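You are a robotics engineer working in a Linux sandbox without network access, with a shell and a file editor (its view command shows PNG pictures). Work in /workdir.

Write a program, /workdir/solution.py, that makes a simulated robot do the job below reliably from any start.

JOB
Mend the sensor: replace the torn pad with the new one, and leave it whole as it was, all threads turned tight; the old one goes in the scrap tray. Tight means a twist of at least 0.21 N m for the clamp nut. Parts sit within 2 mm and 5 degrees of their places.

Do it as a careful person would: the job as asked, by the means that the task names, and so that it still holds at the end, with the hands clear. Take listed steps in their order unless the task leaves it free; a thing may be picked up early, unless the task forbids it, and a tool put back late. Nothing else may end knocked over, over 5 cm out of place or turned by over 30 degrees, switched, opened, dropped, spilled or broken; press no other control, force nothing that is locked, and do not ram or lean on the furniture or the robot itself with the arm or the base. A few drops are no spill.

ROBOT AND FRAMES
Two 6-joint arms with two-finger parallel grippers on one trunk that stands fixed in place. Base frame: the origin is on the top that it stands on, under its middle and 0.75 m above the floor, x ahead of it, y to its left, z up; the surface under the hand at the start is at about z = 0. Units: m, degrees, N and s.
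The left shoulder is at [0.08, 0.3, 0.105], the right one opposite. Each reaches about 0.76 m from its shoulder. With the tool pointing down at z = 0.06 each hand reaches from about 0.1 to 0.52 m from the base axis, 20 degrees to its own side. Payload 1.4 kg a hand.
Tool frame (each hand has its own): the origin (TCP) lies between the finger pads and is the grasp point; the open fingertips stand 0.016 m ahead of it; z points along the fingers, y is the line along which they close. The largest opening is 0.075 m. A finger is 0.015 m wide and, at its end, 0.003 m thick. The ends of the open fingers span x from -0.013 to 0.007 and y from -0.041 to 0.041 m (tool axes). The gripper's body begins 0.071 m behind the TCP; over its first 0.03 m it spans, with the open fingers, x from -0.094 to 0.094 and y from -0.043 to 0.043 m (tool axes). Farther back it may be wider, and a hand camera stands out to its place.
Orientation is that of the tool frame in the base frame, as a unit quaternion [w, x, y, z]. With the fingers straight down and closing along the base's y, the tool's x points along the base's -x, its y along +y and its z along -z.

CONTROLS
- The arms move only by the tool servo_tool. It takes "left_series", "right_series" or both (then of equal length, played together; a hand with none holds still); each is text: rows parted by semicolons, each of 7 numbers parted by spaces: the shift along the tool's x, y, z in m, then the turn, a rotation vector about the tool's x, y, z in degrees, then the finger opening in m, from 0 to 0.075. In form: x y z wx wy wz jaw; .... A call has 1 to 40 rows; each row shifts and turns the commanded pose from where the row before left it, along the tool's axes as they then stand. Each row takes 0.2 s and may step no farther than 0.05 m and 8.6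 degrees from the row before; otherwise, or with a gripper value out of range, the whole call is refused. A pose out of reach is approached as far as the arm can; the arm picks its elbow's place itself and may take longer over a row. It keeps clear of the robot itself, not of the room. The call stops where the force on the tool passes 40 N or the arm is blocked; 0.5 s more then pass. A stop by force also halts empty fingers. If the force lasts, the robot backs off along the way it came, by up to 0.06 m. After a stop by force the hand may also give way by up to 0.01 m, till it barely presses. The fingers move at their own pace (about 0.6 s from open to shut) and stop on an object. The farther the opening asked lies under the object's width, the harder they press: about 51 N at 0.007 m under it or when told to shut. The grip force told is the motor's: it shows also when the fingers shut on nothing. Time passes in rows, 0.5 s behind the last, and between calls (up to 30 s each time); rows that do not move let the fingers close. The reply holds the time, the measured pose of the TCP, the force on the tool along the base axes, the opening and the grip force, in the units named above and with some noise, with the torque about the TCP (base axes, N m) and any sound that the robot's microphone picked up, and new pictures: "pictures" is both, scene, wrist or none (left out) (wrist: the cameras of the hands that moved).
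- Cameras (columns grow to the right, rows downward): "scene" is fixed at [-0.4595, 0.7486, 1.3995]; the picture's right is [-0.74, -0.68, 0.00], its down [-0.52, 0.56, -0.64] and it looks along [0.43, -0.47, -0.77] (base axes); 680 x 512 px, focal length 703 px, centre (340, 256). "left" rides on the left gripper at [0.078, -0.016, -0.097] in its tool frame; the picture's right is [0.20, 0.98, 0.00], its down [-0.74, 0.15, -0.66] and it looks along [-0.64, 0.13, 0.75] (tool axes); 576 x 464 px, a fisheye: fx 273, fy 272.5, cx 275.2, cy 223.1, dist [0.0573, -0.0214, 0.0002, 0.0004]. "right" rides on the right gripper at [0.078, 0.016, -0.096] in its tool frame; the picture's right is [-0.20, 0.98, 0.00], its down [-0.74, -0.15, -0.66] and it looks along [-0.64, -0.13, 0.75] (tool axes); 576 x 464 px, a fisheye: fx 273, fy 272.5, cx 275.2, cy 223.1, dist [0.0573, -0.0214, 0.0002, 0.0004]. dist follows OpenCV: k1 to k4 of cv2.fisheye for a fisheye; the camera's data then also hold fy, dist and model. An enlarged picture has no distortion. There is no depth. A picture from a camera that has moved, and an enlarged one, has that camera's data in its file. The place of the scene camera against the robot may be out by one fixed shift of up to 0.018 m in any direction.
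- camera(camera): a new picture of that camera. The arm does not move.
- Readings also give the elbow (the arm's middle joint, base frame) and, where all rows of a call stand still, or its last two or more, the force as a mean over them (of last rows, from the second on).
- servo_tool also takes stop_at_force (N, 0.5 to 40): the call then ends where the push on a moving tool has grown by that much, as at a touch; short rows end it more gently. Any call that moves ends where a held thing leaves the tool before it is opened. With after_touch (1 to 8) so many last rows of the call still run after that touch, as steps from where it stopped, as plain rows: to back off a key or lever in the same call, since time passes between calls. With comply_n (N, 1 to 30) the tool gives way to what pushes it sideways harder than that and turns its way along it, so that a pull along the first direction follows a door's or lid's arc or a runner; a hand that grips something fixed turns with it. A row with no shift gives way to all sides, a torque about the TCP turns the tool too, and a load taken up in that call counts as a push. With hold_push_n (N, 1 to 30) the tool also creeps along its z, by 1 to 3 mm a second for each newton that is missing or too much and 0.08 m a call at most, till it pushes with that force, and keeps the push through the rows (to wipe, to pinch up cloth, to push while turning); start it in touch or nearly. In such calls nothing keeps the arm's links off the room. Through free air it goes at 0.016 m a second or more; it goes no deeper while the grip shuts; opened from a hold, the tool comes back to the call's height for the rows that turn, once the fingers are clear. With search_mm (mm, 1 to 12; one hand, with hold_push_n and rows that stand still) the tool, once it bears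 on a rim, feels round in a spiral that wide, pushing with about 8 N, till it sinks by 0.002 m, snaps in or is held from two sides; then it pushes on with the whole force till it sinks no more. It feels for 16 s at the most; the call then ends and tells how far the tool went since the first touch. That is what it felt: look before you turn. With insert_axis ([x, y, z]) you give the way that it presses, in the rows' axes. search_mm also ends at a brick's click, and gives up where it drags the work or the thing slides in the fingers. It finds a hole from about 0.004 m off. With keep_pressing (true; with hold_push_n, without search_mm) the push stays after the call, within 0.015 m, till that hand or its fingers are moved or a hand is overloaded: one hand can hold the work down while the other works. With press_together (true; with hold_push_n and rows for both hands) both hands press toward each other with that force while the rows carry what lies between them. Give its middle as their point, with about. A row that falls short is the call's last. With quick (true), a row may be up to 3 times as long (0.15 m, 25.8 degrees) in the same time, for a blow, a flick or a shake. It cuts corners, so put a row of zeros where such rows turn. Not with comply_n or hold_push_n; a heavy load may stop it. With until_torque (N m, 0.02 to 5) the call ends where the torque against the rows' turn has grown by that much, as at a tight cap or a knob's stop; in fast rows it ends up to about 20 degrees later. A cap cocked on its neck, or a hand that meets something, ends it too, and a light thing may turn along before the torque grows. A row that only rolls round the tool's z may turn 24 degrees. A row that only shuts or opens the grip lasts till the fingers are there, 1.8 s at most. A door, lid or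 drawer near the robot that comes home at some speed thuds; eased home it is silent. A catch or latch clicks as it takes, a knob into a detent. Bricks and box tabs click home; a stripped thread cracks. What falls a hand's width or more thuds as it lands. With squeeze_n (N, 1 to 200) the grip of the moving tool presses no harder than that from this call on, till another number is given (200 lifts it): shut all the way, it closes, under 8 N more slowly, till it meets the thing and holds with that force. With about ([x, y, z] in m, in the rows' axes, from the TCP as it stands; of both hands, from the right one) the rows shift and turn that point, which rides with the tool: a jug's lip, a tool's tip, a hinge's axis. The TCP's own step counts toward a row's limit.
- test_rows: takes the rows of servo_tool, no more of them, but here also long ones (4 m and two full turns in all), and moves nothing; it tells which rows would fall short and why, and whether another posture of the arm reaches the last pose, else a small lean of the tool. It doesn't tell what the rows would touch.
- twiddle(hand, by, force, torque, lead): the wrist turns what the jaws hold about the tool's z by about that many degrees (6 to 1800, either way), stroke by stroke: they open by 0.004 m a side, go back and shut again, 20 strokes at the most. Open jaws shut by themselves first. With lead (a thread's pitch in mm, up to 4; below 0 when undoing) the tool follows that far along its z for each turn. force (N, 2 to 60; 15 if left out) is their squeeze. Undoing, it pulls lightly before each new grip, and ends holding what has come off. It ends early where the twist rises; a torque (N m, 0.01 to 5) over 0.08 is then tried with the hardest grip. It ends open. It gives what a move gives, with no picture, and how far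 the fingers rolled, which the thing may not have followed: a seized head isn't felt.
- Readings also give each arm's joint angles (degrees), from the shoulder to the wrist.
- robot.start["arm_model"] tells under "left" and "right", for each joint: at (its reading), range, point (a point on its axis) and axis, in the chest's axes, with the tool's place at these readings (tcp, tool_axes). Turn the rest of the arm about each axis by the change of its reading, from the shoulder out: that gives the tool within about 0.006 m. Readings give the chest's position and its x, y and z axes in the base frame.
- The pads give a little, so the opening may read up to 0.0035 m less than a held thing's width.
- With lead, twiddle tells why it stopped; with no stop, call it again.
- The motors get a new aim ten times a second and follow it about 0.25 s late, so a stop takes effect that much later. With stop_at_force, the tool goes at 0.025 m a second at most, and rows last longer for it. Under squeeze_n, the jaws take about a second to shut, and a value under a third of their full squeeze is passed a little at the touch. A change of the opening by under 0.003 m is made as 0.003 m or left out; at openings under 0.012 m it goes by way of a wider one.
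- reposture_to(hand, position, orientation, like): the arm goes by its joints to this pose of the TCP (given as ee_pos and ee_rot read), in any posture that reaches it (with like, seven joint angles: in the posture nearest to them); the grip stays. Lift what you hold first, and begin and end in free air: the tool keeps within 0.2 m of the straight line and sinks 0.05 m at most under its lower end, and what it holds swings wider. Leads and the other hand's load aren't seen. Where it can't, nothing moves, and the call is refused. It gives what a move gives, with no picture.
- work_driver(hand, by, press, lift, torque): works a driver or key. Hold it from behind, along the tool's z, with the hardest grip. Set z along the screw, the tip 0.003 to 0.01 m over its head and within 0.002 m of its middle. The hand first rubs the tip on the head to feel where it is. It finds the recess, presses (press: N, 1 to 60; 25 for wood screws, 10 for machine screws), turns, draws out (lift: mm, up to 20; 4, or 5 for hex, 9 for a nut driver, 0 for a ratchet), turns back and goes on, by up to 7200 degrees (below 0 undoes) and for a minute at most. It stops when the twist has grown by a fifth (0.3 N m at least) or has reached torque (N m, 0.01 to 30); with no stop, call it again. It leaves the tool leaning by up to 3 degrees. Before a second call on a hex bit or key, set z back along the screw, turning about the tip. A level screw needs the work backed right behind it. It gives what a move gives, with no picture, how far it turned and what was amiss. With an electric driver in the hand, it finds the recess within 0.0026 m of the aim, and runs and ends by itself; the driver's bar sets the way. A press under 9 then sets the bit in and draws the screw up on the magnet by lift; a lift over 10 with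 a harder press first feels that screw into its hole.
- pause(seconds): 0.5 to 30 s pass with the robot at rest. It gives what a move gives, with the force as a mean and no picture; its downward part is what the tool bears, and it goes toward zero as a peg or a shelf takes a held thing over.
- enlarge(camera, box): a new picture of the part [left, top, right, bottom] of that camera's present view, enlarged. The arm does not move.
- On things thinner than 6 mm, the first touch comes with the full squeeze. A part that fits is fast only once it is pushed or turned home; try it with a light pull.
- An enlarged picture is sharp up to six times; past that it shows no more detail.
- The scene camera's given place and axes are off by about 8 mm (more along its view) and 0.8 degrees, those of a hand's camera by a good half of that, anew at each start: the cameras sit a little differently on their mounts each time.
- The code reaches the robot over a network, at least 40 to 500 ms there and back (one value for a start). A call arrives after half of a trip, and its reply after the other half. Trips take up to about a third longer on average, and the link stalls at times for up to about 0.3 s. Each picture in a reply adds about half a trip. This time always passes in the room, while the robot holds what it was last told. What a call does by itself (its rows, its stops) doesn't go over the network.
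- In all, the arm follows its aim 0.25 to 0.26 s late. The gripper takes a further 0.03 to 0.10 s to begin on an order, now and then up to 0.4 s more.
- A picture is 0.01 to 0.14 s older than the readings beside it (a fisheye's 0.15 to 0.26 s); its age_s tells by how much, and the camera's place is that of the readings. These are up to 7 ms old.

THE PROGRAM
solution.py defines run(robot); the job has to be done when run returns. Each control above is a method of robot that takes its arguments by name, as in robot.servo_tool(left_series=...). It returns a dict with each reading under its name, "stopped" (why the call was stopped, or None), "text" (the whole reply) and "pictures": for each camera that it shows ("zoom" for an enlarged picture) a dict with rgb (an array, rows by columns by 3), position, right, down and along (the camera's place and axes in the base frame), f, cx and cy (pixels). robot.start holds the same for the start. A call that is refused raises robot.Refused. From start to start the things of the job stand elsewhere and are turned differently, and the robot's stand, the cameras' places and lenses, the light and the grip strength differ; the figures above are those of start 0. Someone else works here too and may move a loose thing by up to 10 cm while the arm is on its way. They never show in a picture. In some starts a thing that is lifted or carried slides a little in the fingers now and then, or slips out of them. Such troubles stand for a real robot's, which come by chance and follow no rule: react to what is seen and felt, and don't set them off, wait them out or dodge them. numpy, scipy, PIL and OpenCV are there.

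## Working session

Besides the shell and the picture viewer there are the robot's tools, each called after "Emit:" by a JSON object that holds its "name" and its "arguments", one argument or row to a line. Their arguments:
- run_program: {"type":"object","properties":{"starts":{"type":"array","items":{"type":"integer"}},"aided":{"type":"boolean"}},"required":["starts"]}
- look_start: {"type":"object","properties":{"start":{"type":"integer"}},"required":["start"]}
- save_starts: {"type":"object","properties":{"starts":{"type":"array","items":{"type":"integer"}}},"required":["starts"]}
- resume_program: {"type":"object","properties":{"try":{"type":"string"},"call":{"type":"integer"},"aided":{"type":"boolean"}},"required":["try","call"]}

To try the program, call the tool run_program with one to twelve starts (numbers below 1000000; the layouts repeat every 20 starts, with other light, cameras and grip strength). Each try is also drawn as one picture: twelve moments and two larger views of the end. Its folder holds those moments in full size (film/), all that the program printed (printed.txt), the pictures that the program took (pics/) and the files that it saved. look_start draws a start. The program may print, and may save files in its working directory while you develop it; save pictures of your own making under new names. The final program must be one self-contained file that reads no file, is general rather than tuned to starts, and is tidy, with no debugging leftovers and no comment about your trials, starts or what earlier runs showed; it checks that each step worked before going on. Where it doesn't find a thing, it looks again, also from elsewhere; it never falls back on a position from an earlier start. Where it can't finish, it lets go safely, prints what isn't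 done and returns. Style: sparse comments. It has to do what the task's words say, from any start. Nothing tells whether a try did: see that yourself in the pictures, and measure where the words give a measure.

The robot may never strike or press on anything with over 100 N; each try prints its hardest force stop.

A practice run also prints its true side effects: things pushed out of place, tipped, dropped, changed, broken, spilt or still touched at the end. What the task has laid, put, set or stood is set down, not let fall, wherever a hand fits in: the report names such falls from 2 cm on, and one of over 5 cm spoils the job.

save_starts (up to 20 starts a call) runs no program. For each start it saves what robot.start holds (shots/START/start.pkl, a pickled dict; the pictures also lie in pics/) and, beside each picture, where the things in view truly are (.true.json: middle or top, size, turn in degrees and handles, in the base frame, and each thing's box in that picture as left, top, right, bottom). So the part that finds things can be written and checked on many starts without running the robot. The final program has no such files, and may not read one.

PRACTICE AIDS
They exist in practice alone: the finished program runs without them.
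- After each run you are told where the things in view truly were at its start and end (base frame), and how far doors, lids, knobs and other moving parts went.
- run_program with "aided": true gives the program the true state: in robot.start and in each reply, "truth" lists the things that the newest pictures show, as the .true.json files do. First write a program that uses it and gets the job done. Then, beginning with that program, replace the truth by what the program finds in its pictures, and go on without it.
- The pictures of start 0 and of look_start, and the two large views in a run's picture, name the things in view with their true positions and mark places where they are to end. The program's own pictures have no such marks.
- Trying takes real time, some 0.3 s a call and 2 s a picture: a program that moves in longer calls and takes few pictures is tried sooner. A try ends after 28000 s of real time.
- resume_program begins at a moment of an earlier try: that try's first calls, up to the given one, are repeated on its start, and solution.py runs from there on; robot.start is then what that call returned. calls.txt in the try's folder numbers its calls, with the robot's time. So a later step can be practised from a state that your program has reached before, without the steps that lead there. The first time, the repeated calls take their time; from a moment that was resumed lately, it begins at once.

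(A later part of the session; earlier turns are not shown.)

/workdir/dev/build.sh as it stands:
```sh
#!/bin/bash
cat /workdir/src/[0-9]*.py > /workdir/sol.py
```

```bash
cd /workdir; cat src/40_hand.py; cat src/30_models.py
```

```text
# ---------------------------------------------------------------- one arm

JOINTS = [0, 1, 3, 4, 5, 6]
OPEN, TRAVEL = 0.075, 0.118
SLACK = np.repeat([1.5 * MM, 1.2 * DEG], 3)
STICTION = np.radians([0.7, 0.7, 0.7, 1.5, 1.5, 2.5])


class Hand:
    """Moves one arm in the frame of the table, correcting its readings by what its camera saw."""

    def __init__(self, robot, name):
        self.robot, self.name = robot, name
        start, model = robot.start, robot.start['arm_model'][name]
        chest = pose(start['chest position'], np.array(start['chest axes']).T)
        self.zero = np.radians(model['at'])[JOINTS]
        self.limits = np.radians(model['range'])[JOINTS]
        self.points = apply(chest, model['point'])[JOINTS]
        self.axes = unit(np.array(model['axis'])[JOINTS] @ chest[:3, :3].T)
        self.tool = chest @ pose(model['tcp'], Rotation.from_matrix(np.array(model['tool_axes']).T).as_matrix())
        self.base = self.points[0, :2]
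        self.errors, self.offset, self.sightings = np.zeros(10), np.zeros(6), []
        self.note(start)
        self.command, self.jaw, self.held = self.read, OPEN, None
        self.drag = {way: deque([2.5], 3) for way in (-1, 1)}
        self.roll_drag = deque([0.1], 9)
        self.home = self.facing((self.base[0] + 0.16, self.base[1] * 1.45, 0.16))
        self.lens = Picture(start['pictures'][name])
        self.given_mount = self.mount = inv(self.read) @ self.lens.given

    def note(self, reply):
        q = reply[self.name + '_ee_rot']
        self.read = pose(reply[self.name + '_ee_pos'], Rotation.from_quat([*q[1:], q[0]]).as_matrix())
        self.width, self.squeeze = reply[self.name + '_width'], reply[self.name + '_grip_force']
        self.force = np.array(reply[self.name + '_contact_force'])
        self.torque = np.array(reply[self.name + '_torque'])
        return reply

    def chain(self, joints):
        """The tool's pose and the Jacobian at the TCP."""
        T, axes, points = np.eye(4), [], []
        for axis, point, turn in zip(self.axes, self.points, joints - self.zero):
            axes.append(T[:3, :3] @ axis)
            points.append(apply(T, point))
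            R = cv2.Rodrigues(axis * turn)[0]
            T = T @ pose(point - R @ point, R)
        T = T @ self.tool
        return T, np.c_[np.cross(axes, T[:3, 3] - np.array(points)), axes].T

    def azimuth(self, T):
        return np.arctan2(*(T[:2, 3] - self.base)[::-1]) / DEG

    def room(self, T):
        """How far the wrist keeps from the arm's base."""
        return np.linalg.norm(apply(T, [0, 0, -0.19])[:2] - self.base)

    def facing(self, p, roll=0.0):
        """Fingers down at a point, with the wrist turned from its middle by roll."""
        return downward(p, self.azimuth(pose(p)) + roll)

    def solve(self, T):
        """The joint angles for a pose, or those that come nearest to it."""
        joints, tried = self.zero.copy(), []
        joints[0] = self.azimuth(T) * DEG * np.sign(self.axes[0, 2])
        joints[5] = wrap(heading(T) - self.azimuth(T)) * DEG * np.sign(self.axes[5, 2])
        for _ in range(30):
            now, J = self.chain(joints)
            miss = difference(T, now)
            tried.append((abs(miss).max(), joints))
            if abs(miss).max() < 1e-6:
                break
            step = np.linalg.solve(J.T @ J + 1e-6 * np.eye(6), J.T @ miss)
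            joints = joints + step / max(1.0, abs(step).max() / 0.4)
        return min(tried, key=lambda item: item[0])[1]

    def modelled(self, joints, errors):
        return pose(errors[6:9], yaw=errors[9] / DEG) @ self.chain(joints + errors[:6])[0]

    def corrected(self, joints):
        return displaced(self.modelled(joints, self.errors), self.offset)

    @property
    def pose(self):
        return self.corrected(self.solve(self.read))

    @property
    def aim(self):
        return self.corrected(self.solve(self.command))

    def joints_for(self, T):
        T = inv(pose(self.errors[6:9], yaw=self.errors[9] / DEG)) @ displaced(T, -self.offset)
        joints = self.solve(T)
        return joints - self.errors[:6] if gap_between(T, self.chain(joints)[0]) < 1e-5 else None

    def margin(self, T, bend=0):
        """Degrees left to the nearest joint limit, or to the least bend of the elbow."""
        joints = self.joints_for(T)
        if joints is None:
            return -90.0
        return min(*joints - self.limits[:, 0], *self.limits[:, 1] - joints, joints[2] - bend * DEG) / DEG

    def leaned(self, T, angle):
        """T with the fingers swung away from the arm's base."""
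        axis = apply(pose(yaw=self.azimuth(T)), [0, -1, 0])
        return displaced(T, np.r_[0, 0, 0, axis * angle * DEG])

    def command_for(self, T):
        """The command that brings the tool to T, leaning outward where the wrist cannot bend enough."""
        for _ in range(25):
            joints = self.joints_for(T)
            excess = 10.0 if joints is None else (joints[3] - self.limits[3, 1]) / DEG + 2
            if excess <= 0:
                break
            T = self.leaned(T, excess * 0.4 + 0.05)
        if self.margin(T) < 1.2:
            raise Retry('a place is out of the %s arm\'s reach' % self.name)
        return self.chain(joints)[0]

    def learn(self, picture, T, place):
        """Refit the joints' errors to a thing at a known place, seen at T; the rest becomes an offset."""
        seen = place @ inv(T) @ inv(self.mount)
        others = [item for item in self.sightings if abs(item[0] - picture.joints).max() > 6 * DEG]
        self.sightings = others[-11:] + [(picture.joints, seen)]
        sigma = np.repeat([1 * MM, 0.35 * DEG], 3)
        prior = np.r_[[2.5 * DEG] * 6, 15 * MM, 15 * MM, 2 * MM, 3 * DEG]

        def misfit(errors):
            return np.concatenate([difference(tool, self.modelled(joints, errors)) / sigma
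                                   for joints, tool in self.sightings] + [errors / prior])
        self.errors = least_squares(misfit, self.errors, x_scale=prior, max_nfev=4).x
        self.offset = difference(seen, self.modelled(picture.joints, self.errors))
        picture.pose = seen @ self.mount

    def send(self, commands, **options):
        """Play commanded poses as rows."""
        rows, last, most_turn = [], self.command, (24 if options.get('quick') else 8.4) * DEG
        for T in commands:
            x, first = untwist(inv(last) @ T), last
            n = int(max(np.linalg.norm(x[:3]) / 0.045, np.linalg.norm(x[3:]) / most_turn)) + 1
            for k in range(1, n + 1):
                row = untwist(inv(last) @ first @ twist(x * k / n))
                rows.append(' '.join('%.6f' % v for v in (*row[:3], *row[3:] / DEG, self.jaw)))
                last = first @ twist(x * k / n)
        for first in range(0, len(rows), 40):
            options[self.name + '_series'] = ';'.join(rows[first:first + 40])
            reply = self.note(self.robot.servo_tool(**options))
            self.command = self.read if reply['stopped'] else last
            if self.held and not self.gripping:
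                part, self.held = self.held, None
                part.pose, part.doubted = self.pose @ part.hold, True
                raise Retry('the %s slipped out of the fingers' % part.name)
            if reply['stopped']:
                raise Retry('the %s arm was stopped: %s' % (self.name, reply['stopped']))

    @property
    def gripping(self):
        return self.width > self.jaw + 0.6 * MM and self.squeeze > 3

    def line(self, start, goal, step):
        """Poses along a line that bends round the arm's base; the wrist turns the way that its joint allows."""
        first, last = (pose(yaw=-self.azimuth(T)) @ pose(R=T[:3, :3]) for T in (start, goal))
        roll = heading(last) - heading(first)
        lean = untwist(inv(pose(yaw=roll) @ first) @ last)[3:]
        shift, nearest = (goal - start)[:3, 3], min(0.2, self.room(start), self.room(goal))
        n = int(max(np.linalg.norm(shift) / step, np.hypot(roll, np.linalg.norm(lean) / DEG) / 7.5)) + 1
        path = []
        for k in np.arange(1, n + 1) / n:
            p = start[:3, 3] + shift * k
            T = pose(p, yaw=self.azimuth(pose(p)) + roll * k) @ first @ twist(np.r_[0, 0, 0, lean * k])
            for _ in range(3):
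                T[:2, 3] += unit(p[:2] - self.base) * max(nearest - self.room(T), 0.0)
            path.append(T)
        return path

    def follow(self, path, **options):
        self.send([self.command_for(T) for T in path], **options)

    def move(self, goal, step=0.03, rest=2, raised=lambda T: T):
        """Move through free air. What the arm then lacks, beyond its slack, is booked to the command."""
        shift = difference(goal, self.aim)[:3]
        self.follow([raised(T) for T in self.line(self.aim, goal, step)] + [goal] * rest)
        lag = untwist(inv(self.command) @ self.read)
        self.command = self.command @ twist(lag - np.clip(lag, -SLACK, SLACK))
        if abs(shift[2]) > max(0.008, 2 * np.hypot(*shift[:2])):
            self.drag[np.sign(shift[2])].append(-np.sign(shift[2]) * self.force[2])

    def travel(self, goal, floor=lambda T: TRAVEL):
        """Straight up, across no lower than floor tells for each pose, and straight down."""
        def raised(T):
            return lifted(T, max(floor(T) - T[2, 3], 0))
        if np.linalg.norm(difference(goal, self.aim) * [1, 1, 0, 0.05, 0.05, 0.05]) > 0.02:
            if floor(self.aim) > self.aim[2, 3] + 3 * MM:
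                self.move(raised(self.aim), 0.008, 1)
            self.move(raised(goal), 0.02 if self.held else 0.03, 2, raised)
            if goal[2, 3] >= floor(goal):
                return
        self.move(goal, 0.008)

    def withdraw(self):
        if np.linalg.norm((self.aim - self.home)[:3, 3]) > 0.04:
            self.travel(self.home)

    def nudge(self, x):
        """Shift and turn the command by x, given in the table's axes."""
        goal = displaced(self.aim, x)
        self.follow(self.line(self.aim, goal, 0.003) + [goal])

    def settle(self, T, within=0.5 * MM, tries=6):
        """Close in on T against the joints' friction, but not against something under the fingers."""
        for _ in range(tries):
            x = difference(T, self.pose)
            if self.force[2] > np.median(self.drag[-1]) + 9:
                self.nudge([0, 0, np.clip(-x[2], 0.003, 0.008), 0, 0, 0])
                break
            if np.linalg.norm(x[:3]) < within and np.linalg.norm(x[3:]) < 0.3 * DEG + within * 8:
                break
            if np.linalg.norm(difference(self.aim, self.pose)[:3]) > 10 * MM:
                raise Retry('the %s hand met something' % self.name)
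            self.nudge(x * 0.9)

    def close_in(self, T):
        """Come to T as if from above, so that friction holds each joint back as it will on the way down."""
        goal = displaced(self.aim, difference(T, self.pose))
        joints, above = (self.solve(self.command_for(lifted(goal, dz))) for dz in (0, 3 * MM))
        away = above + np.where(above > joints - 0.03 * DEG, STICTION, -STICTION)
        away = np.clip(away, self.limits[:, 0] + DEG, self.limits[:, 1] - DEG)
        self.send([self.chain(joints + (away - joints) * k)[0] for k in (0.5, 1, 1, 0.6, 0.3, 0.1, 0, 0)])

    def feel(self, way, limit, step=2 * MM):
        """Go up (1) or down (-1) until something holds the hand back; tells whether it did."""
        start, behind = self.pose[2, 3], 0.0
        while way * (self.pose[2, 3] - start) < limit:
            z = self.pose[2, 3]
            self.nudge([0, 0, way * step, 0, 0, 0])
            behind = max(behind + step - way * (self.pose[2, 3] - z), 0.0)
            if behind > 8 * MM or behind > 1.2 * MM and -way * self.force[2] > np.median(self.drag[way]) + 4:
                return True
        return False

    def wiggle(self, centre, radius):
        """Rub a circle round a pose, turning to and fro, at the present height."""
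        centre = lifted(centre, self.aim[2, 3] - centre[2, 3])
        path = [displaced(centre, radius * np.array([np.cos(a), np.sin(a), 0, 0, 0, 14 * np.sin(0.6 * a)]))
                for a in np.arange(14) * np.pi / 4]
        self.follow(path + [centre, centre])

    def relax(self):
        """Take the sideways strain off what the hand holds."""
        self.nudge(difference(self.pose, self.aim) * [0.7, 0.7, 0.4, 0.5, 0.5, 0.5])

    def viewpoint(self, point, height=0.16):
        """A tool pose from which the camera has a free view of a point."""
        azimuth, distance = self.azimuth(pose(point)), np.linalg.norm(point[:2] - self.base)
        radius = np.clip(distance - 0.02, 0.17, 0.35)
        lean = np.arctan2(distance - radius + 0.08, height + 0.1 - point[2]) / DEG - 27
        return self.leaned(self.facing(apply(pose((*self.base, 0), yaw=azimuth), [radius, 0, height])), max(lean, 0))

    def grip(self, jaw):
        self.jaw = jaw
        self.send([self.command])

    def look(self, point=None, radius=None):
        """A picture from the hand's camera, enlarged to the surroundings of a point if one is given."""
        if point is None:
            data = self.robot.camera(camera=self.name)['pictures'][self.name]
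        else:
            P = apply(inv(self.pose @ self.mount), point)
            half = np.clip(self.lens.f[0] * radius / np.linalg.norm(P), 50, 180)
            middle = np.clip(self.lens.project(P), half, self.lens.size - half)
            box = [int(v) for v in (*(middle - half), *(middle + half))]
            data = self.robot.enlarge(camera=self.name, box=box)['pictures']['zoom']
        return self.prepare(data)

    def prepare(self, data):
        picture = Picture(data)
        picture.joints = self.solve(self.read)
        picture.pose = self.corrected(picture.joints) @ self.mount
        for hull in (on_finger(FINGER_HULL, -1, self.width), on_finger(FINGER_HULL, 1, self.width), GRIPPER_HULL):
            picture.block(apply(inv(self.mount), np.array(hull) * MM))
        return picture

    def find_fingers(self):
        """Tell from the fingers' outlines how the camera sits on the hand."""
        picture = self.look(apply(self.pose, [0, 0, 0.005]), 0.06)
        picture.blocked[:] = 0
        model, guess = finger_model(self.width), inv(self.given_mount)
        starts = [guess @ pose(np.array([x, y, z]) * MM)
                  for x, z in ((0, 0), (4, 4), (-4, -4), (4, -4), (-4, 4)) for y in (-4, 0, 4)]
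        rough = [Match(picture, model, T, spread(5, 5, 0.05, 0.05), (14, 7, 3)) for T in starts]
        match = Match(picture, model, max(rough, key=lambda m: m.quality).T, spread(3, 3, 0.3, 0.3), (4, 2, 2))
        if match.quality < 0.7:
            return False
        self.mount = inv(match.T)
        return True


# ---------------------------------------------------------------- shapes (mm)

STUD_X, THREAD_TURNS, THREAD_PITCH = 46.0, 6.0, 1.0
POCKET_FLOOR, BODY_TOP, FRAME_TOP, THREAD_TOP, STUD_TOP = 43.0, 47.5, 55.5, 61.5, 64.5
FRAME_HEIGHT, NUT_BOSS, NUT_HEIGHT, FLANGE, PAD_HEIGHT = 8.0, 4.6, 15.0, 3.7, 18.0
TRAY_FLOOR, TRAY_WALL, FRAME_BAR = 4.0, 3.0, 11.3
DOTS, DOT_PITCH, DOT_RADIUS = np.array([9, 7]), np.array([4.0, 3.688]), 0.6
TIP = 16.0

PLATE = Prism(159.7, 109.7, 2, 0, 14)
BODY = Prism(119.9, 47.9, 1.5, 16.6, 46.7)


@lru_cache
def frame_model(z=0.0, weight=1.0, holes=True):
    slab = Prism(119.9, 53.9, 3, z, z + FRAME_HEIGHT - 0.5)
    edges = [Rim(slab, 'far', BLUE, weight), Rim(slab, 'foot', BLUE, weight)]
    edges.append(Rim(Prism(119.4, 53.4, 3, z, z + FRAME_HEIGHT - 0.2), 'near', BLUE, weight / 2))
    edges.append(Rim(Prism(41.6, 31.4, 0, z, z + FRAME_HEIGHT), 'near', NOT_BLUE, weight))
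    if holes:
        edges += [Rim(disc(7.4, z, z + FRAME_HEIGHT, (x, 0)), 'top', ANY, step=1) for x in (-STUD_X, STUD_X)]
    return Model(edges, [slab])


@lru_cache
def nut_model(z=0.0, x=0.0):
    knob, boss = disc(27.35, z + NUT_BOSS, z + NUT_HEIGHT, (x, 0)), disc(14.9, z - 0.3, z + NUT_BOSS, (x, 0))
    edges = [Rim(disc(6.7, z - 0.3, z + NUT_HEIGHT, (x, 0)), 'face', ANY, step=1), Rim(boss, 'foot', ANY, 0.5, 1.5)]
    edges += [Rim(knob, part, ANY, 0.5, 1.5) for part in ('top', 'foot', 'face')]
    edges += [Flank(knob, ANY, 0.5), Flank(disc(16, z, z + NUT_BOSS, (x, 0)), ANY, 0.5, 1)]
    return Model(edges, [knob, boss])


@lru_cache
def pad_model():
    flange, gel = Prism(50, 40, 0, 0, FLANGE), Prism(39.5, 29.5, 3, FLANGE, PAD_HEIGHT - 0.5)
    edges = [Rim(flange, part, ANY, 0.7) for part in ('top', 'foot')] + [Rim(gel, 'top', ANY, 0.7)]
    return Box(edges, [flange, gel])


@lru_cache
def stud_model(z, x):
    shank = disc(6, z, STUD_TOP - 1.5, (x, 0))
    return Model([Flank(shank, ANY, step=1), Rim(disc(4, z, STUD_TOP, (x, 0)), 'top', ANY, step=0.7)], [shank])


@lru_cache
def base_model(bare):
    edges = [Rim(PLATE, 'far', DARK, step=3), Rim(Prism(157, 107.3, 2, 0, 15.2), 'near', LIGHT, 0.5, 3)]
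    edges += [Rim(disc(6.3, 15, 16.4, (x, y)), 'top', ANY, step=1) for x in (-68, 68) for y in (-42, 42)]
    edges.append(Rim(BODY, 'foot', DARK, 0.5))
    if bare:
        edges.append(Rim(BODY, 'far', DARK))
    return Model(edges, [BODY])


# A finger's outline as the hand camera sees it: x, distance from its gripping face, z.
FINGER_FRONT = [(7, 2.6, 14.8), (7, 3.3, 13), (7, 3.9, 10.2), (7, 4.5, 7.2), (7, 5.3, 2.2), (7, 6.35, -3),
                (7, 7.25, -8), (7, 8.2, -12.8), (7, 9.95, -17.2), (7, 13.1, -25.2), (7, 16.2, -32.5)]
FINGER_BACK = [(5.9, 0.2, 15.6), (4.3, 0.2, 16), (-3.1, 0.2, 16), (-6.3, 0.2, 14), (-8.6, 0.2, 11.1),
               (-13.5, 0.15, 5.4), (-18.3, 0.3, 0), (-23.1, 0.6, -5.4), (-27.8, 0.95, -10.9)]
FINGER_HULL = FINGER_FRONT + FINGER_BACK + [(7, 0, 16), (7, 24, -50), (7, 24, -72), (7, 0, -72), (-40, 0, -25),
                                            (-55, 0, -43), (-75, 0, -66), (-75, 24, -72)]
GRIPPER_HULL = [(x, y, z) for x in (-94, 8) for y in (-60, 60) for z in (-60, -140)]
WRIST = np.array([(x, y, z) for y in np.linspace(-43, 43, 5)
                  for x, z in [(-135, -120), (-115, -95)] + [(x, -71) for x in np.linspace(-94, 94, 9)]]) * MM


def on_finger(points, side, width):
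    return np.array(points, float) * [1, side, 1] + [0, side * width / MM / 2, 0]


def finger_model(width):
    return Model(Line(on_finger(outline, side, width), (0, side * out, 0), DARK)
                 for side in (-1, 1) for outline, out in ((FINGER_FRONT, 1), (FINGER_BACK, -1)))
```

```bash
cd /workdir; sed -n 280,372p src/60_job.py; cat dev/drops4.py; cat dev/ov.sh
```

```text
                self.locate(hand, part)
            goals = [self.place(part) @ grasp for grasp, across, _ in part.grasps() if across == width]
            shifts = [gap_between(T, goal) for T in goals]
            if min(shifts, default=1.0) > 0.02:
                raise Retry('the %s lies otherwise than it did' % part.name)
            goal = goals[np.argmin(shifts)]
        hand.move(goal, 0.004, 1)
        hand.settle(goal, 0.8 * MM)
        hand.grip(width - part.squeeze * MM)
        if not hand.gripping or hand.width > width + 0.8 * MM:
            hand.grip(width + 0.017)
            part.pose, part.doubted = self.place(part), True
            raise Retry('the fingers did not close on the %s' % part.name)
        caught, part.hold = self.in_the_way(part), inv(hand.pose) @ self.place(part)
        hand.held, part.seated, part.attempts = part, False, []
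        part.misses.clear()
        if caught and hand.feel(1, (part.entry + 3) * MM, 3 * MM):
            hand.wiggle(hand.aim, 1.5 * MM)
            if hand.feel(1, (part.entry + 3) * MM):
                raise Failed('the %s is stuck' % part.name)

    def fetch(self, part, hands, goals):
        """Get a part squarely into one of the hands that reaches one of the goals, putting it down if need be."""
        for _ in range(5):
            hand = self.holder(part)
            if hand in hands and self.best_goal(hand, goals) is not None:
                if part.centred:
                    return hand
                self.park(hand, [hand])
            elif hand:
                self.park(hand, self.hands)
            self.take(part, *(self.plan(part, hands, goals) or self.choose(part)))
        raise Failed('no hand can bring the %s to its place' % part.name)

    def lift(self, part):
        if not self.holder(part):
            self.take(part, *self.choose(part))
        return self.holder(part)

    def release(self, hand):
        part, hand.held = hand.held, None
        part.pose = hand.pose @ part.hold
        hand.relax()
        hand.grip(min(hand.width + 0.018, OPEN))
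        hand.move(lifted(hand.aim, 0.028), 0.005)

    def hover(self, hand, point, height):
        """Bring the held part over a point, turned as suits the arm. Gives the pose for it there, or None."""
        for lie in hand.held.lies():
            goals = [pose(point, yaw=yaw) @ lie for yaw in range(0, 360, 30)]
            best = self.best_goal(hand, goals)
            if best is not None:
                self.go(hand, lifted(goals[best], height) @ inv(hand.held.hold))
                return goals[best]
        return None

    def set_down(self, hand, point):
        """Lower the held part by touch; tells whether it came to rest at the point's height."""
        part = hand.held
        if self.hover(hand, point, 0.038) is None:
            return False
        self.check_hold(hand)
        goal = self.hover(hand, point, 0.016)
        if goal is None or not hand.feel(-1, 0.035) or (hand.pose @ part.hold - goal)[2, 3] > 0.012:
            return False
        self.release(hand)
        self.locate(hand, part)
        return True

    def find_room(self, hand, hands, part):
        """Look for bare table where all of the given hands reach a part."""
        near = np.mean([hand.home[:2, 3] for hand in hands], 0)
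        for point in sorted(LOOKOUTS, key=lambda p: np.linalg.norm(p[:2] - near))[:6]:
            spot = self.free_spot(hands, part)
            self.survey(hand, hand.viewpoint(point if spot is None else np.r_[spot, 0]))
            if spot is not None and self.free_spot(hands, part) is not None:
                return
        raise Failed('there is no room for the %s' % part.name)

    def park(self, hand, hands):
        part = hand.held
        for _ in range(4):
            if self.free_spot(hands, part) is None:
                self.find_room(hand, hands, part)
            spot = self.free_spot(hands, part)
            if self.set_down(hand, (*spot, 0)):
                return
            self.bare[np.linalg.norm(GRID - spot, axis=-1) < 0.03] = False
        raise Failed('the %s could not be set down' % part.name)

    def seats(self, part):
        """The poses in which a part fits. The frame goes back the way round that it was, if a hand can do that."""
        hand, home = self.holder(part), [self.sensor.pose @ part.seat]
"""Dev only: the real job, but parts are let go over the tray and over each other."""
import sol, full, numpy as np
from full import log, name
from sol import *
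rng=[None]; LEFT={}
def truth(robot,what):
    r=robot.camera(camera='scene'); what={'new pad':'pad'}.get(what,what)
    log('TRUTH',[(t['name'],t['centre'],t['tilt']) for t in r.get('truth',[]) if t['name'] in (what,'scrap tray')])
def drop(job,hand,targets):
    part=hand.held; r=rng[0]
    for kind in targets:
        for _ in range(400):
            if kind=='tray': base,p,z=job.tray.pose,[r.uniform(-.075,.075),r.uniform(-.06,.06),0],0.042
            elif kind=='frame':
                if job.frame.seated or job.holder(job.frame): break
                base,p,z=job.frame.pose,[r.uniform(-.055,.055),r.uniform(-.025,.025),0],0.042
            elif kind=='nut':
                nuts=[n for n in job.nuts if n in job.lying()]
                if not nuts: break
                base,p,z=nuts[r.integers(len(nuts))].pose,[r.uniform(-.02,.02),r.uniform(-.02,.02),0],0.042
            else:
                base,p,z=job.sensor.pose,[r.uniform(-.095,.095),r.uniform(-.07,.07),0],0.084
                if not -0.002<PLATE.distance(np.array(p[:2]))<0.008: continue
            T=pose((*apply(base,p)[:2],z),yaw=r.uniform(0,360))@inv(part.hold)
            if job.ease(hand,T)>3:
                log('=== DROP',part.name,'on',kind,name(T@part.hold))
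                job.go(hand,T)
                try: hand.grip(min(hand.width+0.015,OPEN))
                finally: hand.robot.pause(seconds=2); truth(hand.robot,part.name)
_hover=Job.hover
def hover(job,hand,point,height):
    part=hand.held; key=part.name
    if LEFT.get(key) and part.slant<10: drop(job,hand,LEFT[key].pop(0))
    return _hover(job,hand,point,height)
Job.hover=hover
_seats=Job.seats
def seats(job,part):
    if part.name=='new pad' and LEFT.get('x'):
        LEFT['x']=0; n=job.nuts[rng[0].integers(2)]
        drop(job,job.lift(n),['frame','tray']); raise Retry('dev: no drop')
    return _seats(job,part)
Job.seats=seats
def run(robot):
    r=rng[0]=np.random.default_rng(int(abs(robot.start['pictures']['scene']['rgb'].astype(float).sum()))%100000)
    LEFT.update({'clamp nut':[['tray'],['nut']][:1],'clamp frame':[['tray','nut'],['nut']],'torn pad':[['frame'],['edge']],'x':1})
    full.run(robot)
#!/bin/bash
# overview of runs: dev/ov.sh 027
for d in /workdir/runs/$1_*; do echo "== $(basename $d)"; grep -E "===|TRUTH|Looking|FAILED|Error|Gave|CRASH|mended|While" $d/out.txt | sed -E 's/^ *([0-9]+) +[0-9.]+ +/\1 /; s/Looking again: //; s/the new pad//; s/=== //; s/ is not where it was/ lost/; s/\[[-0-9. ]+y[^]]*\]//; s/DROP ([0-9]).*/DROP \1/' | cut -c1-100 | tr '\n' ';'; echo; done
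```

```bash
cd /workdir; dev/build.sh; cmp sol.py dev/sol_v12.py; cp sol.py solution.py; python -m pyflakes solution.py 2>/dev/null; awk 'length>120' solution.py | wc -l; head -30 solution.py
```

```text
0
"""Replace the torn gel pad of the touch sensor.

The hand cameras are matched against edge models of the parts; the same matches calibrate
the arms. Lengths are in metres, except the dimensions of prisms and outlines (mm).
"""
from collections import Counter, deque
from functools import lru_cache
from itertools import permutations, product

import cv2
import numpy as np
from scipy.ndimage import gaussian_filter1d
from scipy.optimize import least_squares
from scipy.spatial import cKDTree
from scipy.spatial.transform import Rotation

MM = 1e-3
DEG = np.pi / 180


class Failed(Exception):
    """A step cannot be carried out."""


class Retry(Exception):
    """A step went wrong in a way that looking again can mend."""


# ---------------------------------------------------------------- poses
```

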